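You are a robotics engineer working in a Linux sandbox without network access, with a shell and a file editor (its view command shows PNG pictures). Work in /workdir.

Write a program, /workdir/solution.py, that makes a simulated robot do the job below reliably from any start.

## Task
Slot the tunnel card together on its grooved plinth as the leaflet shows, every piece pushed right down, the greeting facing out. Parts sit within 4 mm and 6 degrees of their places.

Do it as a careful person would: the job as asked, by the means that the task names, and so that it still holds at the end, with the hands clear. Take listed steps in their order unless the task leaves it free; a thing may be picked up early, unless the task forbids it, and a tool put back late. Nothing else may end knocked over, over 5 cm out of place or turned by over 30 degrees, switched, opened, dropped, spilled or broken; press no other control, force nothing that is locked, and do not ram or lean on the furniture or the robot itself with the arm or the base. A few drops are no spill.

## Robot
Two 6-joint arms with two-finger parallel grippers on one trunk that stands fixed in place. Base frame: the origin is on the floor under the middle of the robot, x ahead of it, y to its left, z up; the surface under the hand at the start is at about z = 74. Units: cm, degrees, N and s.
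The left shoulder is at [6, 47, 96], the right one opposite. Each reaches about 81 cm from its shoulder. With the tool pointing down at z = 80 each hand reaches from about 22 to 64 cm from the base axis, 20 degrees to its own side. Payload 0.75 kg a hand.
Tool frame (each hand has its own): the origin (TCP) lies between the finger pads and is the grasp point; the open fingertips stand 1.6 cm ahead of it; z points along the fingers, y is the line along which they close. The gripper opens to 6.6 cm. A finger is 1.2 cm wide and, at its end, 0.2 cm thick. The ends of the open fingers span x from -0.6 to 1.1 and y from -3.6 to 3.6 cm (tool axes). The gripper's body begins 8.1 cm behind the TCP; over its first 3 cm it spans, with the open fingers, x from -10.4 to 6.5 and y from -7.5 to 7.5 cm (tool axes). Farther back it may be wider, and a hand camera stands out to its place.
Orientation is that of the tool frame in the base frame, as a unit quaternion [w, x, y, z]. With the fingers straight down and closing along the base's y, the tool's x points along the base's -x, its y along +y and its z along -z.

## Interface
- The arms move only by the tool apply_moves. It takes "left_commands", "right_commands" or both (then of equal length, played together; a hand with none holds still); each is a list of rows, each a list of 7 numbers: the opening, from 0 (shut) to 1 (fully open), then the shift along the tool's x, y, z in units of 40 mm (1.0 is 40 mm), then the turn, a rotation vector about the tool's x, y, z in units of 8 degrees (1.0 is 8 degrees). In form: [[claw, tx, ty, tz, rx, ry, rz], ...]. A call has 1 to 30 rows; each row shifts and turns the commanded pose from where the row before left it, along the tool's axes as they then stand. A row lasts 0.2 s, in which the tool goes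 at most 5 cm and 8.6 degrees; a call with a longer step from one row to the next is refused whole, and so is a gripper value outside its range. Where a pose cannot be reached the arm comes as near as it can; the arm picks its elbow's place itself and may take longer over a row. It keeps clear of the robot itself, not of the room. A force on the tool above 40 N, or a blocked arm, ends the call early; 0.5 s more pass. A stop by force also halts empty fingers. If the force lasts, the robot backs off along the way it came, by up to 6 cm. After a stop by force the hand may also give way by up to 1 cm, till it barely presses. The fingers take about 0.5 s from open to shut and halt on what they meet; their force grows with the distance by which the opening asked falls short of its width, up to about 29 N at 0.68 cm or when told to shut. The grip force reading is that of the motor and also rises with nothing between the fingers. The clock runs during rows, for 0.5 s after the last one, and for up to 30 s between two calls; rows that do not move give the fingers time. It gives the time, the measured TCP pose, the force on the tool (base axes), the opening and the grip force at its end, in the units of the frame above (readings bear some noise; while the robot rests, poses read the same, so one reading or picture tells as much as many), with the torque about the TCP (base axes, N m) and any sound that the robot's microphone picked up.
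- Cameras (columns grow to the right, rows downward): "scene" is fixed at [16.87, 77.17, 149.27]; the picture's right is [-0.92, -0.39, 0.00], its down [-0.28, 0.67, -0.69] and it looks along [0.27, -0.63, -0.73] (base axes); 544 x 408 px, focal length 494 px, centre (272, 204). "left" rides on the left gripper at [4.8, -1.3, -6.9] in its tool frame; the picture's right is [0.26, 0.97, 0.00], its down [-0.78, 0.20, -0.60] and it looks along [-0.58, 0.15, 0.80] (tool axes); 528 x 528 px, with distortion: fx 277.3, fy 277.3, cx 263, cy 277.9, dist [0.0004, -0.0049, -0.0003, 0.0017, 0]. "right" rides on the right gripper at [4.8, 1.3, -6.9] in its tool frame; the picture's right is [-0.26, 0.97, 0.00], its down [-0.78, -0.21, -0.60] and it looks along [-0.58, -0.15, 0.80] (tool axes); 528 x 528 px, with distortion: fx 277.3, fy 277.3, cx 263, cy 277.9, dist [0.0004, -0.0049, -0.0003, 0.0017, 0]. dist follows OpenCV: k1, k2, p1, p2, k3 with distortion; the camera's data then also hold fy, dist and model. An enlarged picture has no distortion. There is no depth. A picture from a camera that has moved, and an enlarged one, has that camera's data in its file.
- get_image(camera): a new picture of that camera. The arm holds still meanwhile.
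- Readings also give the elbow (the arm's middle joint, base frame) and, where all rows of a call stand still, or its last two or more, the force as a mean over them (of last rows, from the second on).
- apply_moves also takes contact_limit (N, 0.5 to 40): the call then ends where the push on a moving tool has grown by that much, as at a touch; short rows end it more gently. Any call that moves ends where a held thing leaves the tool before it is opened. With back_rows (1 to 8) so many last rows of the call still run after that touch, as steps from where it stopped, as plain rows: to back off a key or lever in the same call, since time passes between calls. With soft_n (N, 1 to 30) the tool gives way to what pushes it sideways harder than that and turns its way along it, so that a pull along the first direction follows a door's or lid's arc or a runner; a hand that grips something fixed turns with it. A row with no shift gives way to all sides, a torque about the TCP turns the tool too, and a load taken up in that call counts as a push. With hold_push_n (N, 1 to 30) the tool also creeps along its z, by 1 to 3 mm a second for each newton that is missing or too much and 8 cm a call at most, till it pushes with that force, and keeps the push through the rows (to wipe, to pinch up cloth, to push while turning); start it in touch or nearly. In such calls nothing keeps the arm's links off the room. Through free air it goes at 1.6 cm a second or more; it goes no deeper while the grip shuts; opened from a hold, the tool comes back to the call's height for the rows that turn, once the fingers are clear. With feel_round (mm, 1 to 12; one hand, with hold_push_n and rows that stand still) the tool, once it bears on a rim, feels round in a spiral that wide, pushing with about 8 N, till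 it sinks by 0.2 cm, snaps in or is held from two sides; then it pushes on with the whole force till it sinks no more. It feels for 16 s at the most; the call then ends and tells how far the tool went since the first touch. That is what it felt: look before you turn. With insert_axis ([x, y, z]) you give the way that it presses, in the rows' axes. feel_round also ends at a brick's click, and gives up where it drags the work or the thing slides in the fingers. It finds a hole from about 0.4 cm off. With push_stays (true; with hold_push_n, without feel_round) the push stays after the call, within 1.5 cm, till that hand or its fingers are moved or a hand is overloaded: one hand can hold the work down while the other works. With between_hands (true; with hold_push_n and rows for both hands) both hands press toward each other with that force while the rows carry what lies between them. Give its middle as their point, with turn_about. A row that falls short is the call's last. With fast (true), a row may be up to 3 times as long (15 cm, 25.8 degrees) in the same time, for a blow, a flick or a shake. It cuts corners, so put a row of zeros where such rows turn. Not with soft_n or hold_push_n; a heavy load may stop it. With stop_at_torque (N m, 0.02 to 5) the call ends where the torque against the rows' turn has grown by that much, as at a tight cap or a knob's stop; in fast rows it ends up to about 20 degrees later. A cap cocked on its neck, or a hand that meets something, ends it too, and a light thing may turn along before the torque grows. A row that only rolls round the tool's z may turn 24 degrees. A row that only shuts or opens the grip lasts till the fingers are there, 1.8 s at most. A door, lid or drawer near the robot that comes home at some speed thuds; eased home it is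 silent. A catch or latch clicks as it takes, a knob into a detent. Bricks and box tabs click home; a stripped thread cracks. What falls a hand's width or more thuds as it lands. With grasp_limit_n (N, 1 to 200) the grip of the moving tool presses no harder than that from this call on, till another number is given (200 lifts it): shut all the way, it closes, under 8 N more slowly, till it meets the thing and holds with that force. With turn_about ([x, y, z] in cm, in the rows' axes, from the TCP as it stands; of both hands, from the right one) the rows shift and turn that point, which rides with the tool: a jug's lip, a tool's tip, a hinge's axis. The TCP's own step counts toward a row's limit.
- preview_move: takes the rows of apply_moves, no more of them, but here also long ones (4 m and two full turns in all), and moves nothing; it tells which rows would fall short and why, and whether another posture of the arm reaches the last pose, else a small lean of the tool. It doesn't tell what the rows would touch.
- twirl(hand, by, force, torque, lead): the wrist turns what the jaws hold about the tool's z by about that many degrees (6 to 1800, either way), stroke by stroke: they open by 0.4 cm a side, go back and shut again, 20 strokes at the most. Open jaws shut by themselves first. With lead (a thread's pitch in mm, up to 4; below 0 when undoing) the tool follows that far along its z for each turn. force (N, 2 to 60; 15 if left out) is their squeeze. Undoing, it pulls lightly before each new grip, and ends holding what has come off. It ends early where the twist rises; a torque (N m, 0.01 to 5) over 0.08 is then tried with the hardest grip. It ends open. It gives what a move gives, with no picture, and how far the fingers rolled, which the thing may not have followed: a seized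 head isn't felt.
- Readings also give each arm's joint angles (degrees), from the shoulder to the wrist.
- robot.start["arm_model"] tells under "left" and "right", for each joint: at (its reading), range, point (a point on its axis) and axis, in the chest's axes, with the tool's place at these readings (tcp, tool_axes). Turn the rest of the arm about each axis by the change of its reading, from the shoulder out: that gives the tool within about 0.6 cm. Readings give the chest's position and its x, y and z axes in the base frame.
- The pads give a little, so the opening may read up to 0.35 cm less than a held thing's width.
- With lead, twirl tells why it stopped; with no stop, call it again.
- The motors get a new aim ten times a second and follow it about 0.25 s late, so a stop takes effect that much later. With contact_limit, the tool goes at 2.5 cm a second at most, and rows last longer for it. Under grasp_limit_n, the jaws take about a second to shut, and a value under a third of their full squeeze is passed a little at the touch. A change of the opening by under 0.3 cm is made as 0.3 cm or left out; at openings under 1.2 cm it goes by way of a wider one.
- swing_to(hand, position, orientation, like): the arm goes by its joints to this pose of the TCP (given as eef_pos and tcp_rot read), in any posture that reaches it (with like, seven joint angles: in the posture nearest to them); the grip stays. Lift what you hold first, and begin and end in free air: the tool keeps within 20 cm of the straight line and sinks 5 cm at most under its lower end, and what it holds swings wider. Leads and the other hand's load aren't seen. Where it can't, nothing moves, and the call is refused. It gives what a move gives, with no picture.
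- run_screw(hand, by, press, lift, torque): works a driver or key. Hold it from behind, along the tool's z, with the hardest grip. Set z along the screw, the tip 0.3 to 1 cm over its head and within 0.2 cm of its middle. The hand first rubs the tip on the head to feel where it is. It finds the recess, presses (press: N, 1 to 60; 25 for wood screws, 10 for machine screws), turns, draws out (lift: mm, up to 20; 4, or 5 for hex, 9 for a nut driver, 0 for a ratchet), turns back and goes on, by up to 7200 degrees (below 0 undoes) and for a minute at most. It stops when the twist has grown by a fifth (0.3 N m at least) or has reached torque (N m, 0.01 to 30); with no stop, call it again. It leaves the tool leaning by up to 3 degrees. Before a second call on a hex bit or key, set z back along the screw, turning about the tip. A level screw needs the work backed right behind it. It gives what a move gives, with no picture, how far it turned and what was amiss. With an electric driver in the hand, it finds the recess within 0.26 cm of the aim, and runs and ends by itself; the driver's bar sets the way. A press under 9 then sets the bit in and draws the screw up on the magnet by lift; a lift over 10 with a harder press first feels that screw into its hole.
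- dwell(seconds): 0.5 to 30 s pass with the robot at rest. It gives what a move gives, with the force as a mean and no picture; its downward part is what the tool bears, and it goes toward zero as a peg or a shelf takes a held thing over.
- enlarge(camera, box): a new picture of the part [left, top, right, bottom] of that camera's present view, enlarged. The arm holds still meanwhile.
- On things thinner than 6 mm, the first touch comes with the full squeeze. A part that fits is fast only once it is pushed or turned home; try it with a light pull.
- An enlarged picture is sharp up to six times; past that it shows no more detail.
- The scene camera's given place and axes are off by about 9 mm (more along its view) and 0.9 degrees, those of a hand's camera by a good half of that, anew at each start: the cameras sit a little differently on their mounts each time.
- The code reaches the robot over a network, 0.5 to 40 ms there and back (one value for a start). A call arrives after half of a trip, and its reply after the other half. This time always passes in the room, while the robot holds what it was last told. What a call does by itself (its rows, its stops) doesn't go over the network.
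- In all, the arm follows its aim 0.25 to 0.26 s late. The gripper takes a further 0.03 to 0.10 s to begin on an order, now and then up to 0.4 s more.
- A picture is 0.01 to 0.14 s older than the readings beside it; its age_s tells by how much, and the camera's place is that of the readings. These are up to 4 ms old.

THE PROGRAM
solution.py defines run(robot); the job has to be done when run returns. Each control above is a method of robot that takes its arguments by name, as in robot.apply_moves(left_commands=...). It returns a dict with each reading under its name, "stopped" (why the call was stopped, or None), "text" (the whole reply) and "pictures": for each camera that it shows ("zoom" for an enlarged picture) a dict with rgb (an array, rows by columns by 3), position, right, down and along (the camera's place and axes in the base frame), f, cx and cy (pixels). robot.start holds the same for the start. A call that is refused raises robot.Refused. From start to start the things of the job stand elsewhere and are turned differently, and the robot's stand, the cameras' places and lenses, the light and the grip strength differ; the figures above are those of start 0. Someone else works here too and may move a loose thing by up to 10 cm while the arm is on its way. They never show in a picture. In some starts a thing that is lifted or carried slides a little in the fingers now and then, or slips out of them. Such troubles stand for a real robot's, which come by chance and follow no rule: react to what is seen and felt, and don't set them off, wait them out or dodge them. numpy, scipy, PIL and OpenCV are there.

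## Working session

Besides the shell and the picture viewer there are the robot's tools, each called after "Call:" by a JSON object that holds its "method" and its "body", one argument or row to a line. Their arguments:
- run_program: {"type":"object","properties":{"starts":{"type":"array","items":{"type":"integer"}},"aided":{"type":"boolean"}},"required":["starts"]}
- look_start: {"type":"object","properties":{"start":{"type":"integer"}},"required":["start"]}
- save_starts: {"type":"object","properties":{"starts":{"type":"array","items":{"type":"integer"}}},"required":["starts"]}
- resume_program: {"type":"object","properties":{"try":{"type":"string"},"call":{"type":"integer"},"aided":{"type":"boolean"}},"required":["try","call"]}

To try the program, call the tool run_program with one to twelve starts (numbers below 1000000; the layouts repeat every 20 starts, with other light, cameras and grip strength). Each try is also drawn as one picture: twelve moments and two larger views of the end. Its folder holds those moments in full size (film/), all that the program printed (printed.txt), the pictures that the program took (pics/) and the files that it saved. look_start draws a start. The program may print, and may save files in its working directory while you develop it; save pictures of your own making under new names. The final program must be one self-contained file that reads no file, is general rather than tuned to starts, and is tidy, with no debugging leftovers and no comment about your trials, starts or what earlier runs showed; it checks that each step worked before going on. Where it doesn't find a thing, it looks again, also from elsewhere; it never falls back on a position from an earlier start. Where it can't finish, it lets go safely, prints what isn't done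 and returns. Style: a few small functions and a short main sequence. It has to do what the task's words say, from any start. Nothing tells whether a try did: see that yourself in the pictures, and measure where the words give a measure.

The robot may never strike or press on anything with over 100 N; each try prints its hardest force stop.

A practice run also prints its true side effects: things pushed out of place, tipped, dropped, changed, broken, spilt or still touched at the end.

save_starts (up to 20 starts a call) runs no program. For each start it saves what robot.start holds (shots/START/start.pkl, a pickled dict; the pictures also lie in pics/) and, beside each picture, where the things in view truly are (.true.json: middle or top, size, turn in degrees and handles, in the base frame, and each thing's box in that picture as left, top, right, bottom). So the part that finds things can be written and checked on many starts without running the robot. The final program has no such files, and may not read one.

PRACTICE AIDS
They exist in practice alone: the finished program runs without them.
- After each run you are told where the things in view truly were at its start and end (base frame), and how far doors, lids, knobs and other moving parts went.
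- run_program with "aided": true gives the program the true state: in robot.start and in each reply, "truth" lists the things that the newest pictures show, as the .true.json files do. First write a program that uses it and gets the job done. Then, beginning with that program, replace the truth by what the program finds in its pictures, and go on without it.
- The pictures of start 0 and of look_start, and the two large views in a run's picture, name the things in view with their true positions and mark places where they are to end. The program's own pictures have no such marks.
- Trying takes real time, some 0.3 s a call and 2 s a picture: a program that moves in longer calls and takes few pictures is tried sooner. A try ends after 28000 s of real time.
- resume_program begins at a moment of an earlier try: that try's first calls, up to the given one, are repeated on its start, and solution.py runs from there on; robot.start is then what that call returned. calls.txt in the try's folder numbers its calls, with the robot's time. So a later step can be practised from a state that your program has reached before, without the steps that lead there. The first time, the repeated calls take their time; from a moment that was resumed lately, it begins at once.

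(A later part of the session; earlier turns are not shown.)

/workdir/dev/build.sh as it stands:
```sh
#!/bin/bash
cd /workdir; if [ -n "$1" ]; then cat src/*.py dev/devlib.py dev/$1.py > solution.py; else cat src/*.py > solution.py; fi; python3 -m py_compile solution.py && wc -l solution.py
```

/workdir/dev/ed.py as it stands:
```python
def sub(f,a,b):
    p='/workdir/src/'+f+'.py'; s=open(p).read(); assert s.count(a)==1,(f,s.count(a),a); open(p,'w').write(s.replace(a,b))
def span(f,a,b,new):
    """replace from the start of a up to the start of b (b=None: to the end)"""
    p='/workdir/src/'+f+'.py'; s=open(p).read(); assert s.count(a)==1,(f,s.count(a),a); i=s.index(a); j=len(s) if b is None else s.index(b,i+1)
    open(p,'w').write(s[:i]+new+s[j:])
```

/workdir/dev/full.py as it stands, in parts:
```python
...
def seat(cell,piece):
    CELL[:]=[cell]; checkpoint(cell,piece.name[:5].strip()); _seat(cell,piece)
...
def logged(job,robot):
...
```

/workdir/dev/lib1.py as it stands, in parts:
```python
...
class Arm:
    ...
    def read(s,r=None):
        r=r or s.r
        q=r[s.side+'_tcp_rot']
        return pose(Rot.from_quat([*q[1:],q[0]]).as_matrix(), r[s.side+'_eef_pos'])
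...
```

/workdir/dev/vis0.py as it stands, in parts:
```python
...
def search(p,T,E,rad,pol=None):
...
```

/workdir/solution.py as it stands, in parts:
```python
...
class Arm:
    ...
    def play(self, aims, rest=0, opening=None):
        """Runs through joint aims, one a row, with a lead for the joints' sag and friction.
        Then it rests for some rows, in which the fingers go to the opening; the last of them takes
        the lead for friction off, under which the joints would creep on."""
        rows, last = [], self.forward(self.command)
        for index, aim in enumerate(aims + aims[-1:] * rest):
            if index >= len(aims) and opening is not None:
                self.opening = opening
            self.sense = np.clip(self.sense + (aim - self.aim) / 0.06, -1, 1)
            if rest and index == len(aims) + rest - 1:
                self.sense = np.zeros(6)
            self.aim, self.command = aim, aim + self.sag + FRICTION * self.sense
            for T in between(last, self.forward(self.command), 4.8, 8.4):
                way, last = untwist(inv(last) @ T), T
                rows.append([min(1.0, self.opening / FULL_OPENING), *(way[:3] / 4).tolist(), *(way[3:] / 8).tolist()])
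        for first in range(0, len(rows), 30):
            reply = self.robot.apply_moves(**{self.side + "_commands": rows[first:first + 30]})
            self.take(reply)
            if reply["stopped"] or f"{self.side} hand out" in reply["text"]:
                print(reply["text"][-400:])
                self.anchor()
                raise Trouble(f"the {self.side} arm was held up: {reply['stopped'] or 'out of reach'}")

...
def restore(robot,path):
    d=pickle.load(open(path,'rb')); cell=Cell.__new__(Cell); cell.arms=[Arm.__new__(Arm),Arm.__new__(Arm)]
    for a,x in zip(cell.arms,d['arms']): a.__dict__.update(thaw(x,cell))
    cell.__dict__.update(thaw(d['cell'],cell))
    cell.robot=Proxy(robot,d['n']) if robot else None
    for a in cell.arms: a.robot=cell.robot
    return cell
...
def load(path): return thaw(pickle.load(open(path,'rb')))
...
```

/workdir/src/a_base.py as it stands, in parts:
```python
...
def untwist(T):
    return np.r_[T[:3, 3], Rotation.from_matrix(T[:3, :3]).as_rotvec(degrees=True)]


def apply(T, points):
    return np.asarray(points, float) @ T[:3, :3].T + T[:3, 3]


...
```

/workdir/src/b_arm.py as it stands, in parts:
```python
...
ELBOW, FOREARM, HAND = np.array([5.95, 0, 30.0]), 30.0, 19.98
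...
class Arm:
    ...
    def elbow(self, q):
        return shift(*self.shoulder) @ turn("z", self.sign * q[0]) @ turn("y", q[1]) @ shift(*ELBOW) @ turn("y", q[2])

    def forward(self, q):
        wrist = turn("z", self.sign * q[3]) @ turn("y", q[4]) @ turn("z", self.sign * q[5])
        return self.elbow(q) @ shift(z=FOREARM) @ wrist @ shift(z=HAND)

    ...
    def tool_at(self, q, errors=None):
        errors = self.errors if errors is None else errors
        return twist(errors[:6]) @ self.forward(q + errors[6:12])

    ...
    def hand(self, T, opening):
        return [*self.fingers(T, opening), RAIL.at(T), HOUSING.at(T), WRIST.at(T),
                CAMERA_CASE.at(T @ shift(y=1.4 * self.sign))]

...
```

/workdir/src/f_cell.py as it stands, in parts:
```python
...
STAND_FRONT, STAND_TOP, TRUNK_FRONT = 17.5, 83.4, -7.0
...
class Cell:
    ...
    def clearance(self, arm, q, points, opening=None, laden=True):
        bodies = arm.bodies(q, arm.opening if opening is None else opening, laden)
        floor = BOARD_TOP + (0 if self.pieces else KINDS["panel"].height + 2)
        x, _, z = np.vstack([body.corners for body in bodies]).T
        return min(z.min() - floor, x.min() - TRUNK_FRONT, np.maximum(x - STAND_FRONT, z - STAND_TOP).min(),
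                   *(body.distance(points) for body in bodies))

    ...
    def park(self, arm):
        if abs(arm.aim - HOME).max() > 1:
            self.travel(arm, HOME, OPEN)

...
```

Call:
{"method": "run_program", "body": {
  "starts": [40,41,42,43,44,45,46,47],
  "aided": true
}}

```text
start 40: the program ran to its end; ended at 1330 s after 672 calls; force stops 0; side effects: none; picture: runs/030_start40/film.png
truly, at the start (base frame, cm): grooved plinth middle [43.7, 11.2, 76.3], turned 87.0 degrees; yellow back panel middle [50.7, 45.1, 80.7], turned -90.0 degrees; purple frame middle [41.3, -18.6, 80.7], turned -90.0 degrees; green frame middle [31.4, 44.9, 80.7], turned -90.0 degrees; pink frame middle [50.8, -18.5, 80.7], turned -90.0 degrees; white frame middle [40.9, 45.0, 80.7], turned -90.0 degrees; slotted strip middle [45.8, 30.0, 76.8], turned -90.0 degrees; slotted strip middle [36.3, 30.0, 76.8], turned -90.0 degrees; orange card butterfly middle [32.0, -15.8, 78.1], turned -90.0 degrees; blue card butterfly middle [32.0, -3.8, 78.1], turned -90.0 degrees; greeting plaque middle [44.0, -3.6, 76.9], turned -90.0 degrees; grey project board middle [40.9, 13.2, 75.1], turned -90.0 degrees; tunnel card leaflet middle [70.1, 5.8, 87.3], turned -94.0 degrees
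truly, at the end (base frame, cm): grooved plinth middle [34.2, 10.1, 76.3], turned -90.0 degrees; yellow back panel middle [40.0, 10.1, 81.9], turned -90.0 degrees; purple frame middle [38.0, 10.1, 81.9], turned -90.0 degrees; green frame middle [36.0, 10.1, 81.9], turned -90.0 degrees; pink frame middle [34.0, 10.1, 81.9], turned -90.0 degrees; white frame middle [32.0, 10.1, 81.9], turned -90.0 degrees; slotted strip middle [36.0, 4.9, 87.3], turned 180.0 degrees; slotted strip middle [36.0, 15.3, 87.3], turned 0.0 degrees; orange card butterfly middle [30.0, 15.4, 79.3], turned -90.0 degrees; blue card butterfly middle [29.9, 4.8, 79.3], turned -90.0 degrees; greeting plaque middle [27.9, 10.1, 78.1], turned -90.0 degrees; grey project board middle [40.6, 13.2, 75.1], turned -90.0 degrees
the greeting plaque does not find its groove.

yel 0.00 pur 0.00 gre 0.00 pin 0.00 whi 0.00 lef 0.06 rig 0.06 ora 0.00 blu 0.10 gre 0.10

start 41: the program ran to its end; ended at 578 s after 235 calls; force stops 0; side effects: none; picture: runs/030_start41/film.png
truly, at the start (base frame, cm): grooved plinth middle [37.3, 6.7, 76.3], turned 90.0 degrees; yellow back panel middle [50.9, 40.5, 80.7], turned -91.0 degrees; purple frame middle [39.6, -22.8, 80.7], turned -91.0 degrees; green frame middle [31.6, 41.0, 80.7], turned -91.0 degrees; pink frame middle [49.1, -23.0, 80.7], turned -91.0 degrees; white frame middle [41.1, 40.8, 80.7], turned -91.0 degrees; slotted strip middle [45.5, 25.7, 76.8], turned -91.0 degrees; slotted strip middle [36.0, 25.9, 76.8], turned -91.0 degrees; orange card butterfly middle [30.5, -19.8, 78.1], turned -91.0 degrees; blue card butterfly middle [30.7, -7.8, 78.1], turned -91.0 degrees; greeting plaque middle [42.7, -7.9, 76.9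], turned -91.0 degrees; grey project board middle [40.1, 9.0, 75.1], turned -91.0 degrees; tunnel card leaflet middle [70.9, 7.5, 87.3], turned -87.0 degrees
truly, at the end (base frame, cm): grooved plinth middle [32.9, 6.0, 76.3], turned -95.0 degrees; yellow back panel middle [38.7, 5.5, 81.9], turned -95.0 degrees; purple frame middle [36.7, 5.7, 81.9], turned -95.0 degrees; green frame middle [31.5, 41.0, 80.7], turned -91.0 degrees; pink frame middle [48.8, -23.1, 80.7], turned -91.0 degrees; white frame middle [41.0, 40.7, 80.7], turned -91.0 degrees; slotted strip middle [45.4, 25.6, 76.8], turned -91.0 degrees; slotted strip middle [36.0, 25.9, 76.8], turned -91.0 degrees; orange card butterfly middle [30.2, -19.8, 78.1], turned -91.0 degrees; blue card butterfly middle [30.5, -7.8, 78.1], turned -91.0 degrees; greeting plaque middle [42.6, -7.9, 76.9], turned -91.0 degrees
the left arm was held up: out of reach.
the left arm was held up: out of reach.
the left arm was held up: out of reach.
the left arm was held up: out of reach.
the left arm was held up: out of reach.
Given up: the green frame could not be seated.
yel 0.02 pur 0.03 gre 35.32 t4 y4 pin 33.29 t4 y4 whi 36.03 t4 y4 lef 18.28 y-86 rig 27.34 y-86 ora 31.49 t2 y4 blu 9.24 t2 y4 gre 21.49 y4

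start 42: the program ran to its end; ended at 478 s after 202 calls; force stops 0; side effects: none; picture: runs/030_start42/film.png
truly, at the start (base frame, cm): grooved plinth middle [41.8, 6.6, 76.3], turned -83.0 degrees; yellow back panel middle [46.5, 40.1, 80.7], turned -90.0 degrees; purple frame middle [37.3, -23.6, 80.7], turned -90.0 degrees; green frame middle [27.2, 39.9, 80.7], turned -90.0 degrees; pink frame middle [46.8, -23.5, 80.7], turned -90.0 degrees; white frame middle [36.7, 40.0, 80.7], turned -90.0 degrees; slotted strip middle [41.6, 25.0, 76.8], turned -90.0 degrees; slotted strip middle [32.1, 24.9, 76.8], turned -90.0 degrees; orange card butterfly middle [28.0, -20.9, 78.1], turned -90.0 degrees; blue card butterfly middle [27.9, -8.9, 78.1], turned -90.0 degrees; greeting plaque middle [39.9, -8.6, 76.9], turned -90.0 degrees; grey project board middle [36.8, 8.2, 75.1], turned -90.0 degrees; tunnel card leaflet middle [64.9, -1.5, 87.3], turned -84.0 degrees
truly, at the end (base frame, cm): grooved plinth middle [32.3, 4.2, 76.3], turned -91.0 degrees; yellow back panel middle [38.1, 4.1, 81.9], turned -91.0 degrees; purple frame middle [36.1, 4.1, 81.9], turned -91.0 degrees; green frame middle [27.2, 39.9, 80.7], turned -90.0 degrees; pink frame middle [46.7, -23.5, 80.7], turned -90.0 degrees; white frame middle [36.7, 40.0, 80.7], turned -90.0 degrees; slotted strip middle [41.6, 25.0, 76.8], turned -90.0 degrees; slotted strip middle [32.1, 24.9, 76.8], turned -90.0 degrees; orange card butterfly middle [28.0, -20.9, 78.1], turned -90.0 degrees; blue card butterfly middle [27.9, -8.9, 78.1], turned -90.0 degrees; greeting plaque middle [39.9, -8.6, 76.9], turned -90.0 degrees
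the left arm was held up: out of reach.
the left arm was held up: out of reach.
the left arm was held up: out of reach.
the left arm was held up: out of reach.
the left arm was held up: out of reach.
Given up: the green frame could not be seated.
yel 0.00 pur 0.03 gre 36.41 t4 pin 31.34 t4 whi 36.39 t4 lef 18.91 y-89 rig 27.99 y-89 ora 30.50 blu 7.97 gre 18.93

start 43: the program ran to its end; ended at 904 s after 448 calls; force stops 0; side effects: fly orange is still touched; picture: runs/030_start43/film.png
truly, at the start (base frame, cm): grooved plinth middle [33.7, 16.6, 76.3], turned -5.0 degrees; yellow back panel middle [48.0, 50.3, 80.7], turned -90.0 degrees; purple frame middle [38.2, -13.3, 80.7], turned -90.0 degrees; green frame middle [28.7, 50.3, 80.7], turned -90.0 degrees; pink frame middle [47.7, -13.3, 80.7], turned -90.0 degrees; white frame middle [38.2, 50.3, 80.7], turned -90.0 degrees; slotted strip middle [43.0, 35.3, 76.8], turned -90.0 degrees; slotted strip middle [33.5, 35.3, 76.8], turned -90.0 degrees; orange card butterfly middle [29.0, -10.5, 78.1], turned -90.0 degrees; blue card butterfly middle [29.0, 1.5, 78.1], turned -90.0 degrees; greeting plaque middle [41.0, 1.7, 76.9], turned -90.0 degrees; grey project board middle [38.0, 18.5, 75.1], turned -90.0 degrees; tunnel card leaflet middle [64.0, 17.3, 87.3], turned -91.0 degrees
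truly, at the end (base frame, cm): grooved plinth middle [33.0, 15.1, 76.3], turned -91.0 degrees; yellow back panel middle [38.8, 15.1, 81.9], turned -91.0 degrees; purple frame middle [36.8, 15.1, 81.9], turned -91.0 degrees; green frame middle [34.8, 15.1, 81.9], turned -91.0 degrees; pink frame middle [32.8, 15.1, 81.9], turned -90.0 degrees; white frame middle [30.8, 15.1, 81.9], turned -91.0 degrees; slotted strip middle [34.7, 9.9, 87.3], turned 0.0 degrees; slotted strip middle [34.9, 20.3, 87.3], turned -1.0 degrees; orange card butterfly middle [27.3, -9.5, 80.0], turned -90.0 degrees; blue card butterfly middle [28.9, 1.5, 78.1], turned -90.0 degrees; greeting plaque middle [40.9, 1.7, 76.9], turned -90.0 degrees; grey project board middle [37.9, 18.5, 75.1], turned -90.0 degrees; tunnel card leaflet middle [64.0, 17.3, 87.3], turned -91.0 degrees
the right arm was held up: out of reach.
the left arm was held up: out of reach.
the left arm was held up: out of reach.
the left arm was held up: out of reach.
the left arm was held up: out of reach.
Given up: the orange butterfly could not be seated.
Given up: CRASH Trouble('no clear way for the left arm')
yel 0.10 pur 0.07 gre 0.03 pin 0.00 whi 0.04 lef 0.09 rig 0.03 ora 30.02 t3 blu 8.46 gre 19.56

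start 44: the program ran to its end; ended at 1084 s after 576 calls; force stops 0; side effects: none; picture: runs/030_start44/film.png
truly, at the start (base frame, cm): grooved plinth middle [46.8, 4.4, 76.3], turned -91.0 degrees; yellow back panel middle [56.4, 36.0, 80.7], turned -91.0 degrees; purple frame middle [45.4, -27.4, 80.7], turned -91.0 degrees; green frame middle [37.1, 36.4, 80.7], turned -91.0 degrees; pink frame middle [54.9, -27.6, 80.7], turned -91.0 degrees; white frame middle [46.6, 36.2, 80.7], turned -91.0 degrees; slotted strip middle [51.1, 21.1, 76.8], turned -91.0 degrees; slotted strip middle [41.6, 21.3, 76.8], turned -91.0 degrees; orange card butterfly middle [36.2, -24.4, 78.1], turned -91.0 degrees; blue card butterfly middle [36.5, -12.4, 78.1], turned -91.0 degrees; greeting plaque middle [48.5, -12.4, 76.9], turned -91.0 degrees; grey project board middle [45.8, 4.4, 75.1], turned -91.0 degrees; tunnel card leaflet middle [75.9, -1.6, 87.3], turned -91.0 degrees
truly, at the end (base frame, cm): grooved plinth middle [40.9, 1.7, 76.3], turned -90.0 degrees; yellow back panel middle [46.8, 1.7, 81.9], turned -90.0 degrees; purple frame middle [44.8, 1.7, 81.9], turned -90.0 degrees; green frame middle [42.8, 1.7, 81.9], turned -90.0 degrees; pink frame middle [40.8, 1.7, 81.9], turned -90.0 degrees; white frame middle [38.8, 1.7, 81.9], turned -90.0 degrees; slotted strip middle [42.8, -3.5, 87.3], turned 0.0 degrees; slotted strip middle [42.8, 6.9, 87.3], turned 0.0 degrees; orange card butterfly middle [36.7, 6.9, 79.3], turned -90.0 degrees; blue card butterfly middle [36.8, -3.6, 79.3], turned -90.0 degrees; greeting plaque middle [34.8, 1.7, 78.1], turned -89.0 degrees
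the right strip does not go down.
the right strip does not go down.

yel 0.10 pur 0.10 gre 0.10 pin 0.10 whi 0.10 lef 0.12 rig 0.12 ora 0.10 blu 0.10 gre 0.10

start 45: the program ran to its end; ended at 1135 s after 547 calls; force stops 0; side effects: none; picture: runs/030_start45/film.png
truly, at the start (base frame, cm): grooved plinth middle [36.1, 3.3, 76.3], turned 101.0 degrees; yellow back panel middle [51.6, 36.2, 80.7], turned -90.0 degrees; purple frame middle [41.9, -27.4, 80.7], turned -90.0 degrees; green frame middle [32.4, 36.2, 80.7], turned -90.0 degrees; pink frame middle [51.4, -27.4, 80.7], turned -90.0 degrees; white frame middle [41.8, 36.2, 80.7], turned -90.0 degrees; slotted strip middle [46.6, 21.2, 76.8], turned -90.0 degrees; slotted strip middle [37.1, 21.2, 76.8], turned -90.0 degrees; orange card butterfly middle [32.7, -24.6, 78.1], turned -90.0 degrees; blue card butterfly middle [32.7, -12.6, 78.1], turned -90.0 degrees; greeting plaque middle [44.7, -12.4, 76.9], turned -90.0 degrees; grey project board middle [41.6, 4.4, 75.1], turned -90.0 degrees; tunnel card leaflet middle [70.5, -2.9, 87.3], turned -83.0 degrees
truly, at the end (base frame, cm): grooved plinth middle [35.0, 1.1, 76.3], turned -91.0 degrees; yellow back panel middle [40.9, 1.0, 81.9], turned -91.0 degrees; purple frame middle [38.9, 1.1, 81.9], turned -91.0 degrees; green frame middle [36.9, 1.1, 81.9], turned -91.0 degrees; pink frame middle [34.9, 1.1, 81.9], turned -91.0 degrees; white frame middle [32.9, 1.1, 81.9], turned -91.0 degrees; slotted strip middle [36.8, -4.1, 87.3], turned 179.0 degrees; slotted strip middle [36.9, 6.3, 87.3], turned -1.0 degrees; orange card butterfly middle [30.9, 6.5, 79.3], turned -91.0 degrees; blue card butterfly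 middle [30.8, -4.0, 79.3], turned -91.0 degrees; greeting plaque middle [28.8, 1.2, 78.1], turned -91.0 degrees
the right arm was held up: out of reach.

yel 0.10 pur 0.12 gre 0.11 pin 0.10 whi 0.11 lef 0.09 rig 0.09 ora 0.03 blu 0.16 gre 0.01

start 46: the program ran to its end; ended at 456 s after 196 calls; force stops 0; side effects: none; picture: runs/030_start46/film.png
truly, at the start (base frame, cm): grooved plinth middle [38.4, 9.2, 76.3], turned -90.0 degrees; yellow back panel middle [47.6, 40.9, 80.7], turned -90.0 degrees; purple frame middle [37.4, -22.6, 80.7], turned -90.0 degrees; green frame middle [28.4, 41.1, 80.7], turned -90.0 degrees; pink frame middle [46.8, -22.6, 80.7], turned -90.0 degrees; white frame middle [37.8, 41.0, 80.7], turned -90.0 degrees; slotted strip middle [42.5, 26.0, 76.8], turned -90.0 degrees; slotted strip middle [33.0, 26.1, 76.8], turned -90.0 degrees; orange card butterfly middle [28.2, -19.7, 78.1], turned -90.0 degrees; blue card butterfly middle [28.3, -7.7, 78.1], turned -90.0 degrees; greeting plaque middle [40.3, -7.6, 76.9], turned -90.0 degrees; grey project board middle [37.4, 9.2, 75.1], turned -90.0 degrees; tunnel card leaflet middle [63.8, 7.3, 87.3], turned -93.0 degrees
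truly, at the end (base frame, cm): grooved plinth middle [32.8, 6.1, 76.3], turned -91.0 degrees; yellow back panel middle [38.7, 5.9, 81.9], turned -91.0 degrees; purple frame middle [36.6, 6.0, 81.9], turned -91.0 degrees; green frame middle [28.3, 41.1, 80.7], turned -90.0 degrees; pink frame middle [46.8, -22.6, 80.7], turned -90.0 degrees; white frame middle [37.8, 41.0, 80.7], turned -90.0 degrees; slotted strip middle [42.5, 26.0, 76.8], turned -90.0 degrees; slotted strip middle [33.0, 26.1, 76.8], turned -90.0 degrees; orange card butterfly middle [28.2, -19.7, 78.1], turned -90.0 degrees; blue card butterfly middle [28.3, -7.7, 78.1], turned -90.0 degrees; greeting plaque middle [40.3, -7.6, 76.9], turned -90.0 degrees; grey project board middle [37.4, 9.2, 75.1], turned -90.0 degrees
the left arm was held up: out of reach.
the left arm was held up: out of reach.
the left arm was held up: out of reach.
the left arm was held up: out of reach.
the left arm was held up: out of reach.
Given up: the green frame could not be seated.
yel 0.14 t2 pur 0.03 gre 35.61 t4 pin 32.05 t4 whi 35.62 t4 lef 18.30 y-89 rig 27.31 y-89 ora 31.20 blu 8.66 gre 19.49

start 47: the program ran to its end; ended at 680 s after 296 calls; force stops 0; side effects: none; picture: runs/030_start47/film.png
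truly, at the start (base frame, cm): grooved plinth middle [40.5, 17.9, 76.3], turned 170.0 degrees; yellow back panel middle [51.4, 51.0, 80.7], turned -91.0 degrees; purple frame middle [40.9, -12.5, 80.7], turned -91.0 degrees; green frame middle [32.1, 51.2, 80.7], turned -91.0 degrees; pink frame middle [50.4, -12.6, 80.7], turned -91.0 degrees; white frame middle [41.6, 51.1, 80.7], turned -91.0 degrees; slotted strip middle [46.2, 36.1, 76.8], turned -91.0 degrees; slotted strip middle [36.7, 36.2, 76.8], turned -91.0 degrees; orange card butterfly middle [31.8, -9.6, 78.1], turned -91.0 degrees; blue card butterfly middle [31.9, 2.4, 78.1], turned -91.0 degrees; greeting plaque middle [43.9, 2.5, 76.9], turned -91.0 degrees; grey project board middle [41.1, 19.3, 75.1], turned -91.0 degrees
truly, at the end (base frame, cm): grooved plinth middle [34.9, 15.9, 76.3], turned -90.0 degrees; yellow back panel middle [40.7, 15.9, 81.9], turned -90.0 degrees; purple frame middle [38.7, 15.9, 81.9], turned -90.0 degrees; green frame middle [36.7, 15.9, 81.9], turned -90.0 degrees; pink frame middle [52.4, -12.7, 80.7], turned -90.0 degrees; white frame middle [41.9, 50.9, 80.7], turned -90.0 degrees; slotted strip middle [46.8, 35.9, 76.8], turned -90.0 degrees; slotted strip middle [37.3, 35.9, 76.8], turned -90.0 degrees; orange card butterfly middle [33.2, -9.9, 78.1], turned -90.0 degrees; blue card butterfly middle [33.2, 2.1, 78.1], turned -90.0 degrees; greeting plaque middle [45.0, 2.3, 76.9], turned -90.0 degrees; grey project board middle [41.9, 19.1, 75.1], turned -90.0 degrees
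the purple frame is not in its holder.
the pink frame is not in its holder.
the pink frame is not in its holder.
the pink frame is not in its holder.
the pink frame is not in its holder.
the pink frame is not in its holder.
Given up: the pink frame could not be seated.
yel 0.00 pur 0.00 gre 0.00 pin 33.66 t4 whi 36.21 t4 lef 18.21 y-90 rig 27.25 y-90 ora 31.22 t4 blu 8.94 t4 gre 21.26
```

```bash
cd /workdir; for s in 41 43 45; do echo "--- $s"; grep -B3 "Trying again: the .* arm was held" runs/030_start$s/log.txt | head -14 | cut -c1-420; done; tail -5 runs/030_start41/calls.txt | cut -c1-200
```

```text
--- 41
left joints allow a turn about the tool's z of: [0.0, -140.0]
chest position: [0.0, -0.01, 96.02]
chest axes: [[1.0, 0.0, 0.0], [0.0, 1.0, 0.0], [0.0, 0.0, 1.0]]
Trying again: the left arm was held up: out of reach.
--
left joints allow a turn about the tool's z of: [10.0, -170.0]
chest position: [0.0, -0.01, 96.02]
chest axes: [[1.0, 0.0, 0.0], [0.0, 1.0, 0.0], [0.0, 0.0, 1.0]]
Trying again: the left arm was held up: out of reach.
--
left joints allow a turn about the tool's z of: [10.0, -140.0]
chest position: [0.0, -0.01, 96.02]
chest axes: [[1.0, 0.0, 0.0], [0.0, 1.0, 0.0], [0.0, 0.0, 1.0]]
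Trying again: the left arm was held up: out of reach.
--- 43
right joints allow a turn about the tool's z of: [90.0, -250.0]
chest position: [0.01, -0.0, 96.0]
chest axes: [[1.0, 0.0, 0.0], [0.0, 1.0, 0.0], [0.0, 0.0, 1.0]]
Trying again: the right arm was held up: out of reach.
--
left joints allow a turn about the tool's z of: [0.0, -250.0]
chest position: [0.01, -0.0, 96.0]
chest axes: [[1.0, 0.0, 0.0], [0.0, 1.0, 0.0], [0.0, 0.0, 1.0]]
Trying again: the left arm was held up: out of reach.
--
left joints allow a turn about the tool's z of: [100.0, -250.0]
chest position: [0.01, -0.0, 96.0]
chest axes: [[1.0, 0.0, 0.0], [0.0, 1.0, 0.0], [0.0, 0.0, 1.0]]
Trying again: the left arm was held up: out of reach.
--- 45
right joints allow a turn about the tool's z of: [200.0, -140.0]
chest position: [0.0, -0.01, 96.0]
chest axes: [[1.0, 0.0, 0.0], [0.0, 1.0, 0.0], [0.0, 0.0, 1.0]]
Trying again: the right arm was held up: out of reach.
231 568.8 s apply_moves
232 569.6 s swing_to
233 576.5 s apply_moves
234 578.3 s apply_moves
235 578.3 s get_image
```

```bash
cd /workdir && python3 - <<'E'
exec(open('/workdir/dev/ed.py').read())
sub('b_arm','''                print(reply["text"][-400:])
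''','''                print([l for l in reply["text"].split("\\n") if "hand out" in l or "stop" in l], first, len(rows), aims[0], aims[-1], self.command, self.joints)
''')
E
cat > dev/res.py <<'E'
exec(open('/workdir/dev/full.py').read()) if False else None
E
cat > dev/mkres.sh <<'E'
#!/bin/bash
# usage: mkres.sh TRY CK [N pieces]  -> builds solution.py that resumes from that checkpoint
cd /workdir; cat dev/full.py > dev/res.py; cat >> dev/res.py <<F
def run(robot):
    cell=restore(robot,'/workdir/runs/$1/ck_$2.pkl')
    def job():
        try:
            for piece in [p for p in cell.pieces if p.state!='seated'][:${3:-1}]: seat(cell,piece)
        except Trouble as t: print('Given up',t)
    logged(job,robot)
F
dev/build.sh res; python3 -c "
import pickle; print('call',pickle.load(open('/workdir/runs/$1/ck_$2.pkl','rb'))['n'])"
E
chmod +x dev/mkres.sh; grep -n "CHECKP\|==\|Trying" runs/030_start43/log.txt | tail -12;  grep -n -B3 "Trying" runs/030_start45/log.txt | cut -c1-100; grep -n "CHECKP" runs/030_start45/log.txt | tail -4;  dev/mkres.sh 030_start41 green
```

```text
61:== white frame left left 0.27 -1 0 311
69:CHECKPOINT left 356
71:== left strip left left 0.45 0 0 356
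83:CHECKPOINT right 392
85:== right strip left left 0.45 0 0 392
96:CHECKPOINT orang 427
98:== orange butterfly left left 0.24 -1 0 427
107:Trying again: the right arm was held up: out of reach.
118:Trying again: the left arm was held up: out of reach.
129:Trying again: the left arm was held up: out of reach.
140:Trying again: the left arm was held up: out of reach.
151:Trying again: the left arm was held up: out of reach.
115-right joints allow a turn about the tool's z of: [200.0, -140.0]
116-chest position: [0.0, -0.01, 96.0]
117-chest axes: [[1.0, 0.0, 0.0], [0.0, 1.0, 0.0], [0.0, 0.0, 1.0]]
118:Trying again: the right arm was held up: out of reach.
82:CHECKPOINT right 377
97:CHECKPOINT orang 413
108:CHECKPOINT blue 456
128:CHECKPOINT greet 503
1522 solution.py
call 204
```

Call:
{"method": "resume_program", "body": {
  "try": "030_start41",
  "call": 204,
  "aided": true
}}

```text
start 41: the program ran to its end; ended at 571 s after 29 calls; force stops 0; side effects: none; picture: runs/031_start41/film.png
truly, at the start (base frame, cm): grooved plinth middle [37.3, 6.7, 76.3], turned 90.0 degrees; yellow back panel middle [50.9, 40.5, 80.7], turned -91.0 degrees; purple frame middle [39.6, -22.8, 80.7], turned -91.0 degrees; green frame middle [31.6, 41.0, 80.7], turned -91.0 degrees; pink frame middle [49.1, -23.0, 80.7], turned -91.0 degrees; white frame middle [41.1, 40.8, 80.7], turned -91.0 degrees; slotted strip middle [45.5, 25.7, 76.8], turned -91.0 degrees; slotted strip middle [36.0, 25.9, 76.8], turned -91.0 degrees; orange card butterfly middle [30.5, -19.8, 78.1], turned -91.0 degrees; blue card butterfly middle [30.7, -7.8, 78.1], turned -91.0 degrees; greeting plaque middle [42.7, -7.9, 76.9], turned -91.0 degrees; grey project board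 middle [40.1, 9.0, 75.1], turned -91.0 degrees; tunnel card leaflet middle [70.9, 7.5, 87.3], turned -87.0 degrees
truly, at the end (base frame, cm): grooved plinth middle [32.9, 6.0, 76.3], turned -95.0 degrees; yellow back panel middle [38.7, 5.5, 81.9], turned -95.0 degrees; purple frame middle [36.7, 5.7, 81.9], turned -95.0 degrees; green frame middle [31.5, 41.0, 80.7], turned -91.0 degrees; pink frame middle [48.8, -23.1, 80.7], turned -91.0 degrees; white frame middle [41.0, 40.7, 80.7], turned -91.0 degrees; slotted strip middle [45.4, 25.6, 76.8], turned -91.0 degrees; slotted strip middle [36.0, 25.9, 76.8], turned -91.0 degrees; orange card butterfly middle [30.2, -19.8, 78.1], turned -91.0 degrees; blue card butterfly middle [30.5, -7.8, 78.1], turned -91.0 degrees; greeting plaque middle [42.6, -7.9, 76.9], turned -91.0 degrees; grey project board middle [40.0, 8.9, 75.1], turned -91.0 degrees
the left arm was held up: out of reach.
the left arm was held up: out of reach.
the left arm was held up: out of reach.
the left arm was held up: out of reach.
the left arm was held up: out of reach.
Given up the green frame could not be seated
yel 0.02 pur 0.03 gre 35.32 t4 y4 pin 33.29 t4 y4 whi 36.03 t4 y4 lef 18.28 y-86 rig 27.34 y-86 ora 31.49 t2 y4 blu 9.24 t2 y4 gre 21.49 y4
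```

```bash
cd /workdir && head -12 runs/031_start41/log.txt | cut -c1-700; python3 - <<'E'
import pickle
s=pickle.load(open('/workdir/shots/1/start.pkl','rb')); print(s['arm_model']['left']['range'])
E
```

```text
CHECKPOINT green 204

== green frame left left 0.27 -1 0 204
["left hand out of reach, approached as far as the arm can: row 26 (row 26: the arm would meet the robot's body; short by 0.6 cm and 2.0 degrees)"] 0 32 [ 90.67  -1.43 115.23 -42.93  64.55  79.83] [ 79.34 -61.19 164.53 -44.4   76.94 -26.16] [ 79.66 -61.47 164.07 -44.73  77.23 -25.73] [ 81.99 -57.09 160.53 -45.72  76.26 -13.65]
Trying again: the left arm was held up: out of reach.

== green frame left left 0.27 -1 0 212
["left hand out of reach, approached as far as the arm can: row 18 (row 18: the arm would meet the robot's body; short by 0.6 cm and 2.0 degrees)"] 0 23 [ 68.12   7.59  95.1  -11.62  71.75  39.09] [ 79.34 -61.19 164.53 -44.4   76.94 -26.16] [ 79.45 -61.96 164.2  -44.48  76.95 -25.97] [ 79.3  -57.   159.2  -41.79  76.91 -20.16]
Trying again: the left arm was held up: out of reach.

== green frame left left 0.27 -1 0 218
["left hand out of reach, approached as far as the arm can: row 18 (row 18: the arm would meet the robot's body; short by 0.5 cm and 2.0 degrees)"] 0 23 [ 68.08   7.63  95.05 -11.62  71.75  39.05] [ 79.34 -61.19 164.53 -44.4   76.94 -26.16] [ 79.35 -62.05 164.22 -44.38  76.83 -26.07] [ 78.86 -56.71 159.31 -42.07  76.29 -20.6 ]
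[[-175.0, 175.0], [-104.0, 70.0], [0.0, 0.0], [2.0, 178.0], [-175.0, 175.0], [-105.0, 126.0], [-175.0, 175.0]]
```

```bash
cd /workdir && cat > dev/x9.py <<'E'
def run(robot):
    cell=restore(robot,'/workdir/runs/030_start41/ck_green.pkl'); rng=np.random.default_rng(0); out=[]
    cell.park(cell.arms[0]); cell.park(cell.arms[1]); arm=cell.arms[0]
    pts=np.linspace((STAND_FRONT, -50, STAND_TOP), (STAND_FRONT, 50, STAND_TOP), 50)
    t0=time.time()
    while len(out)<900:
        q=rng.uniform((-10,-90,110,-150,12,-168),(110,30,172,150,121,168))
        T=arm.tool_at(q)
        if T[2,2]>-0.2 or T[0,3]<15 or cell.clearance(arm,q,pts,6)<0: continue
        rows=[]; last=arm.forward(arm.command)
        for a in np.linspace(arm.command,q,13)[1:]:
            F=arm.forward(a); w=untwist(inv(last)@F); last=F; rows.append([0.9,*(w[:3]/4).tolist(),*(w[3:]/8).tolist()])
        try: text=robot.preview_move(left_commands=rows)['text']
        except robot.Refused as e: text='REF '+str(e)
        out.append((arm.command,q,text))
    pickle.dump(out,open('prev.pkl','wb')); print(time.time()-t0)
    for o in [o for o in out if 'body' in o[2]][:2]+out[:1]: print(o[1],o[2][:600])
E
dev/build.sh x9
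```

```text
1496 solution.py
```

Call:
{"method": "resume_program", "body": {
  "try": "030_start41",
  "call": 204
}}

```text
start 41: the program ran to its end; ended at 531 s after 903 calls; force stops 0; side effects: none; picture: runs/032_start41/film.png
truly, at the start (base frame, cm): grooved plinth middle [37.3, 6.7, 76.3], turned 90.0 degrees; yellow back panel middle [50.9, 40.5, 80.7], turned -91.0 degrees; purple frame middle [39.6, -22.8, 80.7], turned -91.0 degrees; green frame middle [31.6, 41.0, 80.7], turned -91.0 degrees; pink frame middle [49.1, -23.0, 80.7], turned -91.0 degrees; white frame middle [41.1, 40.8, 80.7], turned -91.0 degrees; slotted strip middle [45.5, 25.7, 76.8], turned -91.0 degrees; slotted strip middle [36.0, 25.9, 76.8], turned -91.0 degrees; orange card butterfly middle [30.5, -19.8, 78.1], turned -91.0 degrees; blue card butterfly middle [30.7, -7.8, 78.1], turned -91.0 degrees; greeting plaque middle [42.7, -7.9, 76.9], turned -91.0 degrees; grey project board middle [40.1, 9.0, 75.1], turned -91.0 degrees; tunnel card leaflet middle [70.9, 7.5, 87.3], turned -87.0 degrees
truly, at the end (base frame, cm): grooved plinth middle [32.9, 6.0, 76.3], turned -95.0 degrees; yellow back panel middle [38.7, 5.5, 81.9], turned -95.0 degrees; purple frame middle [36.7, 5.7, 81.9], turned -95.0 degrees; green frame middle [31.5, 41.0, 80.7], turned -91.0 degrees; pink frame middle [48.8, -23.1, 80.7], turned -91.0 degrees; white frame middle [41.0, 40.7, 80.7], turned -91.0 degrees; slotted strip middle [45.4, 25.6, 76.8], turned -91.0 degrees; slotted strip middle [36.0, 25.9, 76.8], turned -91.0 degrees; orange card butterfly middle [30.2, -19.8, 78.1], turned -91.0 degrees; blue card butterfly middle [30.5, -7.8, 78.1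], turned -91.0 degrees; greeting plaque middle [42.6, -7.9, 76.9], turned -91.0 degrees
70.45870614051819
[ 96.57 -62.9  117.72 -63.5   75.89  18.17] left hand would fall short: row 12 (row 12: the arm would meet the robot's body; short by 1.1 cm and 5.0 degrees; another posture of the arm reaches the last pose)
[  37.3    29.04  167.27 -104.4    76.31   65.93] left hand would fall short: row 12 (row 12: the arm would meet the robot's body; short by 1.4 cm and 7.0 degrees; no clear posture reaches the last pose from here; it does with the tool turned by [-6.0, 10.0, 9.0] degrees about the base axes)
[ 39.76  -1.86 154.09 129.62  24.53  76.95] every row is in reach
```

```bash
cd /workdir && cat > dev/t18.py <<'E'
exec(open('/workdir/dev/off.py').read())
import re
cell=restore(None,'runs/030_start41/ck_green.pkl'); arm=cell.arms[0]; print(arm.shoulder)
D=pickle.load(open('runs/032_start41/prev.pkl','rb'))
ok=[q for _,q,t in D if 'every row' in t]; bad=[]; oth=[]
for q0,q,t in D:
    if 'every row' in t: continue
    r=int(re.search(r'rows? (\d+)',t).group(1)); qq=q0+(q-q0)*r/12
    (bad if 'body' in t else oth).append((qq,r,t))
print(len(ok),len(bad),len(oth))
for q,r,t in oth[:3]: print(q,t[:150])
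for q,r,t in sorted(bad,key=lambda x:x[0][2]):
    T=arm.forward(q); print(q.round(),r,'elb',arm.elbow(q)[:3,3].round(),'wr',apply(T,(0,0,-HAND)).round(),'tcp',T[:3,3].round(),re.search(r'short by ([\d.]+)',t).group(1))
E
python3 dev/t18.py | sed 's/\. / /g; s/\.\]/]/g; s/  */ /g' | head -70
```

```text
[ 6 47 96]
822 73 5
[ 82.87 -70.84 134.75 -74.49 104.21 -15.21] left hand would fall short: row 11, 12 (row 11: joint 5 at its end (1 is at the shoulder); short by 0.4 cm and 2.0 degrees; another posture of the arm
[ 71.63 -65.95 121.15 -44.25 71.56 116.77] left hand would fall short: row 12 (row 12: the arm can't take that pose from this posture; short by 0.7 cm and 5.0 degrees; another posture of the ar
[ 83.32 -64.53 118.48 -48.67 70.64 99.05] left hand would fall short: row 11, 12 (row 11: the arm can't take that pose from this posture; short by 0.9 cm and 6.0 degrees; another posture of th
[ 75 -58 109 -35 88 -94] 8 elb [ 0 69 117] wr [ 6 46 136] tcp [ 20 39 124] 0.3
[ 92 -61 112 -49 84 -60] 10 elb [ 7 70 116] wr [ 6 47 135] tcp [ 21 37 126] 1.2
[ 91 -62 114 -30 68 133] 12 elb [ 7 71 115] wr [ 6 47 134] tcp [ 15 31 126] 1.2
[ 97 -63 118 -64 76 18] 12 elb [ 9 71 115] wr [ 6 46 132] tcp [ 22 36 128] 1.1
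[ 91 -62 118 -75 89 -13] 12 elb [ 6 71 115] wr [ 6 46 132] tcp [ 25 42 128] 0.7
[ 94 -87 118 -50 100 -63] 12 elb [ 8 77 104] wr [ 7 61 129] tcp [ 22 51 120] 1.1
[ 88 -70 125 -47 103 121] 9 elb [ 5 73 112] wr [ 6 48 129] tcp [ 20 45 116] 1.6
[109 -56 126 -86 120 118] 12 elb [ 13 67 118] wr [ 4 41 128] tcp [ 23 44 123] 0.6
[ 70 29 131 -138 51 -16] 12 elb [ 13 28 119] wr [16 19 91] tcp [31 8 83] 0.7
[ 35 17 133 -6 87 146] 12 elb [ 18 39 123] wr [30 30 97] tcp [18 41 86] 0.9
[ 91 -72 135 -53 77 20] 10 elb [ 6 74 111] wr [ 6 47 124] tcp [ 21 37 116] 0.2
[ 11 11 138 18 96 -8] 12 elb [ 17 45 124] wr [33 42 99] tcp [15 39 91] 2.0
[ 95 -71 138 -57 59 -75] 12 elb [ 8 73 111] wr [ 6 46 123] tcp [ 19 32 119] 0.6
[ 82 -74 140 -28 92 -168] 12 elb [ 2 74 110] wr [ 6 47 122] tcp [ 16 42 106] 0.8
[ 13 -10 141 -5 97 22] 12 elb [ 7 47 127] wr [ 29 42 107] tcp [15 47 94] 0.3
[ 93 -74 142 -31 98 -12] 12 elb [ 7 74 110] wr [ 6 46 121] tcp [ 16 42 105] 0.5
[ 87 -75 143 -29 95 -103] 10 elb [ 5 74 110] wr [ 6 47 121] tcp [ 16 42 104] 0.5
[ 23 -5 144 -18 84 -164] 12 elb [ 9 46 126] wr [ 27 38 104] tcp [18 49 90] 0.4
[ 13 -5 145 -25 94 -120] 12 elb [ 9 46 126] wr [ 28 42 103] tcp [15 54 93] 0.4
[ 0 21 147 44 87 -47] 12 elb [ 22 47 122] wr [29 47 92] tcp [15 33 88] 0.3
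[ 26 5 149 -34 78 133] 11 elb [ 14 43 125] wr [25 37 98] tcp [19 53 87] 1.8
[ 34 7 150 -56 48 -122] 11 elb [ 14 42 125] wr [24 35 97] tcp [28 47 82] 0.7
[ 67 -1 151 -27 100 67] 12 elb [ 8 42 126] wr [ 14 28 100] tcp [16 47 95] 2.0
[ 28 10 154 -80 54 -88] 12 elb [ 16 42 125] wr [23 38 96] tcp [31 51 84] 0.5
[ 92 -76 155 -41 109 14] 10 elb [ 7 75 109] wr [ 6 45 115] tcp [ 19 48 100] 1.3
[ 56 -31 155 -29 87 -18] 10 elb [ 0 56 125] wr [ 14 35 108] tcp [17 48 93] 1.4
[ 90 -73 155 -53 116 -104] 11 elb [ 6 74 111] wr [ 6 44 115] tcp [ 20 51 103] 0.8
[ 0 -16 155 -38 64 -59] 11 elb [ 4 47 126] wr [ 23 47 104] tcp [18 58 88] 0.3
[ 58 -30 155 -25 83 54] 10 elb [ 1 55 125] wr [ 14 34 108] tcp [16 46 92] 1.5
[ 33 -4 155 -34 74 37] 12 elb [ 9 45 126] wr [ 21 37 100] tcp [18 52 88] 2.7
[ 92 -39 156 -25 95 61] 10 elb [ 6 61 123] wr [ 6 35 109] tcp [14 44 94] 1.8
[ 45 -10 157 -46 65 14] 11 elb [ 7 46 127] wr [ 18 35 101] tcp [23 48 88] 0.5
[ 85 -38 157 -40 96 25] 10 elb [ 5 61 123] wr [ 7 35 109] tcp [19 45 96] 0.5
[ 29 -27 157 8 60 124] 12 elb [ -1 51 125] wr [ 19 40 106] tcp [15 39 86] 3.0
[ 56 -24 158 -47 78 -102] 12 elb [ 2 53 126] wr [ 14 35 105] tcp [23 48 93] 0.4
[ 74 -22 158 -38 63 -17] 10 elb [ 4 53 126] wr [ 10 32 104] tcp [20 39 88] 0.4
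[ 37 -6 158 -11 32 -124] 12 elb [ 8 45 126] wr [ 19 37 100] tcp [20 39 80] 1.0
[102 -69 158 -38 86 -42] 12 elb [ 11 72 112] wr [ 5 43 113] tcp [17 39 97] 0.9
[ 56 -35 158 -42 83 -36] 12 elb [ -1 57 124] wr [ 13 36 108] tcp [21 49 94] 0.3
[ 48 -12 159 -57 67 -101] 10 elb [ 6 47 127] wr [ 17 35 102] tcp [26 48 90] 1.2
[ 14 -14 159 32 33 -128] 12 elb [ 5 47 127] wr [ 21 43 102] tcp [22 37 83] 0.5
[ 99 -64 160 -45 100 -103] 12 elb [ 10 71 114] wr [ 5 42 112] tcp [19 44 98] 1.1
[ 86 -28 160 -42 90 9] 12 elb [ 5 56 125] wr [ 7 34 105] tcp [19 45 94] 1.4
[ 98 -82 160 -67 108 -113] 12 elb [ 10 76 106] wr [ 6 46 112] tcp [ 24 48 104] 1.8
[ 70 -54 161 -20 73 122] 11 elb [ -1 66 119] wr [ 9 39 110] tcp [15 41 91] 2.7
[ 65 -3 161 -67 79 -118] 11 elb [ 8 43 126] wr [13 33 98] tcp [27 46 92] 0.8
[ 59 2 161 -54 85 -39] 12 elb [ 10 41 126] wr [14 33 97] tcp [22 51 92] 1.6
[ -9 -9 161 23 25 51] 12 elb [ 7 47 127] wr [ 21 49 100] tcp [23 46 81] 1.9
[ 96 -23 161 -45 95 83] 11 elb [ 7 53 126] wr [ 4 33 104] tcp [20 43 96] 0.4
[ 79 -8 161 -54 75 -56] 12 elb [ 6 45 127] wr [ 9 32 100] tcp [23 43 90] 0.9
[ 72 -34 161 -23 51 -10] 12 elb [ 2 58 124] wr [ 10 36 106] tcp [16 36 87] 0.6
[ 16 -24 162 -56 59 -124] 12 elb [ -1 49 126] wr [ 19 43 104] tcp [22 57 89] 2.0
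[ -4 -13 163 -15 23 90] 12 elb [ 5 47 127] wr [ 20 48 101] tcp [23 50 81] 2.7
[ 96 -50 163 -47 72 -36] 11 elb [ 8 66 120] wr [ 5 39 108] tcp [19 36 94] 0.6
[ 85 -33 163 -42 73 36] 11 elb [ 5 58 124] wr [ 7 35 105] tcp [19 41 90] 1.0
[ 20 8 163 -76 55 96] 12 elb [ 15 44 125] wr [20 42 95] tcp [23 58 83] 1.2
[ 12 -18 164 -63 59 -116] 11 elb [ 2 48 126] wr [ 19 44 102] tcp [22 59 89] 2.9
[ 85 2 164 -58 78 123] 11 elb [ 7 40 126] wr [ 7 33 97] tcp [23 43 90] 0.8
[ -3 -20 164 57 43 65] 11 elb [ 1 47 126] wr [ 19 48 102] tcp [22 36 86] 0.8
[ 53 -13 164 -72 66 -121] 12 elb [ 5 48 127] wr [ 14 36 100] tcp [27 47 90] 1.6
[ 3 -16 165 -119 13 -33] 12 elb [ 4 47 126] wr [ 19 46 101] tcp [31 49 85] 0.9
[ 53 -23 165 -40 28 -64] 12 elb [ 2 52 126] wr [ 13 37 102] tcp [21 36 84] 1.9
[ 1 -24 165 5 36 -31] 12 elb [ -1 47 126] wr [ 18 47 103] tcp [19 46 83] 1.9
[ 59 -6 165 -76 78 -26] 12 elb [ 7 45 126] wr [13 35 98] tcp [28 48 93] 0.1
[ 94 -44 166 -56 84 -45] 12 elb [ 7 64 122] wr [ 5 38 106] tcp [22 41 96] 0.9
```

```bash
cd /workdir && cat >> dev/t18.py <<'E'
print('=====')
def seg(P,a,b):
    t=np.clip((P-a)@(b-a)/((b-a)@(b-a)),0,1); return norm(P-a-t[:,None]*(b-a),axis=1).min()
arm.errors[:]=0
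def feat(q):
    T=arm.forward(q); P=np.vstack([b.corners for b in arm.hand(T,6)]); S=arm.shoulder.astype(float)
    w=apply(T,(0,0,-HAND))-S; out=w[:2]@(np.cos(np.radians(-q[0])),np.sin(np.radians(-q[0])))
    return out,seg(P,S-(0,0,13),S),seg(P,S,arm.elbow(q)[:3,3]), norm(w)
B=np.array([feat(q) for q,_,_ in bad+oth]); O=np.array([feat(q) for q in ok])
print(np.c_[B,[q[2] for q,_,_ in bad+oth]][B[:,0]>3][np.argsort(-B[B[:,0]>3][:,1])][:14])
for q in ([82,-57,160.5,-45.7,76.3,-13.7],[79.3,-57,159.2,-41.8,76.9,-20],[79.34,-61.19,164.53,-44.4,76.94,-26.16]): print(np.array(feat(np.array(q))))
for th in (8,9,10,11,12,13): print(th,((B[:,0]>3)&(B[:,1]>th)).sum(),((O[:,0]>3)&(O[:,1]>th)).mean())
E
python3 dev/t18.py | sed -n '/=====/,$p'
```

```text
=====
[[ 29.8   24.29  20.97  30.2  131.43]
 [  6.79  23.79  16.18  32.61 126.11]
 [ 22.75  10.81  11.19  23.03 146.54]
 [ 29.63  10.22  13.16  29.66 132.61]
 [ 22.53  10.09   7.87  23.69 145.19]
 [ 19.41  10.07  12.22  19.41 153.85]
 [ 14.63   9.95   9.42  14.65 163.26]
 [ 15.8    9.9   10.71  16.87 158.91]
 [ 23.03   9.48   7.8   24.36 143.82]
 [ 21.11   9.35  10.48  21.15 150.37]
 [ 17.17   9.27   9.42  18.   156.67]
 [ 10.85   9.04   8.68  12.64 167.16]
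 [ 13.62   8.9    9.28  13.83 164.84]
 [ 16.85   8.86   9.99  17.29 158.08]]
[ 7.25  5.    5.   16.06]
[ 7.4   5.03  5.01 16.72]
[ 5.77  3.98  3.88 13.99]
8 19 0.9452554744525548
9 12 0.9221411192214112
10 6 0.8917274939172749
11 2 0.8588807785888077
12 2 0.8138686131386861
13 2 0.7798053527980535
```

```bash
cd /workdir && sed -n 98,150p runs/030_start43/log.txt | grep -v "chest\|^$" | cut -c1-170 | head -24; sed -n 108,120p runs/030_start45/log.txt | cut -c1-170; dev/mkres.sh 030_start43 orang
```

```text
== orange butterfly left left 0.24 -1 0 427
orange butterfly 0.74 0.54
closed [-0.15 -0.05  0.1 ] 0.12
ht_joint angles: [74.0, 20.0, 0.0, 68.4, -19.5, 73.1, 78.6]
right_elbow: [10.41, -31.79, 122.2]
right hand out of reach, approached as far as the arm can: row 23 (row 23: the arm would meet the other arm; short by 0.6 cm and 1.0 degrees)
right joints allow a turn about the tool's z of: [90.0, -250.0]
Trying again: the right arm was held up: out of reach.
: [0.2, 0.018, 0.973, 0.113]
right_wrist_force: [-0.2, -0.4, 2.5]
right_moment: [0.07, -0.09, 0.06]
right_width: 5.97
right_finger_force: 0.1
right_joint angles: [74.0, 20.2, 0.0, 68.3, -19.5, 73.1, 78.7]
right_elbow: [10.4, -31.71, 122.1]
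left joints allow a turn about the tool's z of: [0.0, -250.0]
Trying again: the left arm was held up: out of reach.
0.2, 0.018, 0.973, 0.112]
right_wrist_force: [-0.7, -1.8, 2.0]
right_moment: [0.09, -0.12, 0.03]
right_width: 5.97
right_finger_force: 0.0
right_joint angles: [74.0, 20.3, 0.0, 68.4, -19.5, 73.1, 78.7]
right_elbow: [10.4, -31.58, 122.09]
CHECKPOINT blue 456

== blue butterfly right right 0.07 1 0 456
blue butterfly 0.79 0.46
oint angles: [60.5, 10.8, 0.0, 120.1, 1.6, 56.7, -30.7]
right_elbow: [11.61, -37.0, 124.41]
right hand out of reach, approached as far as the arm can: row 13 (row 13: the arm would meet the robot's body; short by 0.3 cm and 3.0 degrees)
right joints allow a turn about the tool's z of: [200.0, -140.0]
chest position: [0.0, -0.01, 96.0]
chest axes: [[1.0, 0.0, 0.0], [0.0, 1.0, 0.0], [0.0, 0.0, 1.0]]
Trying again: the right arm was held up: out of reach.

== blue butterfly right right 0.07 1 0 466
1522 solution.py
call 427
```

Call:
{"method": "resume_program", "body": {
  "try": "030_start43",
  "call": 427
}}

```text
start 43: the program ran to its end; ended at 901 s after 20 calls; force stops 0; side effects: fly orange is still touched; picture: runs/033_start43/film.png
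truly, at the start (base frame, cm): grooved plinth middle [33.7, 16.6, 76.3], turned -5.0 degrees; yellow back panel middle [48.0, 50.3, 80.7], turned -90.0 degrees; purple frame middle [38.2, -13.3, 80.7], turned -90.0 degrees; green frame middle [28.7, 50.3, 80.7], turned -90.0 degrees; pink frame middle [47.7, -13.3, 80.7], turned -90.0 degrees; white frame middle [38.2, 50.3, 80.7], turned -90.0 degrees; slotted strip middle [43.0, 35.3, 76.8], turned -90.0 degrees; slotted strip middle [33.5, 35.3, 76.8], turned -90.0 degrees; orange card butterfly middle [29.0, -10.5, 78.1], turned -90.0 degrees; blue card butterfly middle [29.0, 1.5, 78.1], turned -90.0 degrees; greeting plaque middle [41.0, 1.7, 76.9], turned -90.0 degrees; grey project board middle [38.0, 18.5, 75.1], turned -90.0 degrees; tunnel card leaflet middle [64.0, 17.3, 87.3], turned -91.0 degrees
truly, at the end (base frame, cm): grooved plinth middle [33.0, 15.1, 76.3], turned -91.0 degrees; yellow back panel middle [38.8, 15.1, 81.9], turned -91.0 degrees; purple frame middle [36.8, 15.1, 81.9], turned -91.0 degrees; green frame middle [34.8, 15.1, 81.9], turned -91.0 degrees; pink frame middle [32.8, 15.1, 81.9], turned -90.0 degrees; white frame middle [30.8, 15.1, 81.9], turned -91.0 degrees; slotted strip middle [34.7, 9.9, 87.3], turned 0.0 degrees; slotted strip middle [34.9, 20.3, 87.3], turned -1.0 degrees; orange card butterfly middle [27.2, -9.7, 79.6], turned -90.0 degrees; blue card butterfly middle [28.9, 1.5, 78.1], turned -90.0 degrees; greeting plaque middle [40.9, 1.7, 76.9], turned -90.0 degrees; grey project board middle [37.9, 18.5, 75.1], turned -90.0 degrees; tunnel card leaflet middle [64.0, 17.3, 87.3], turned -91.0 degrees
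the right arm was held up: out of reach.
the left arm was held up: out of reach.
the left arm was held up: out of reach.
the left arm was held up: out of reach.
the left arm was held up: out of reach.
Given up the orange butterfly could not be seated
```

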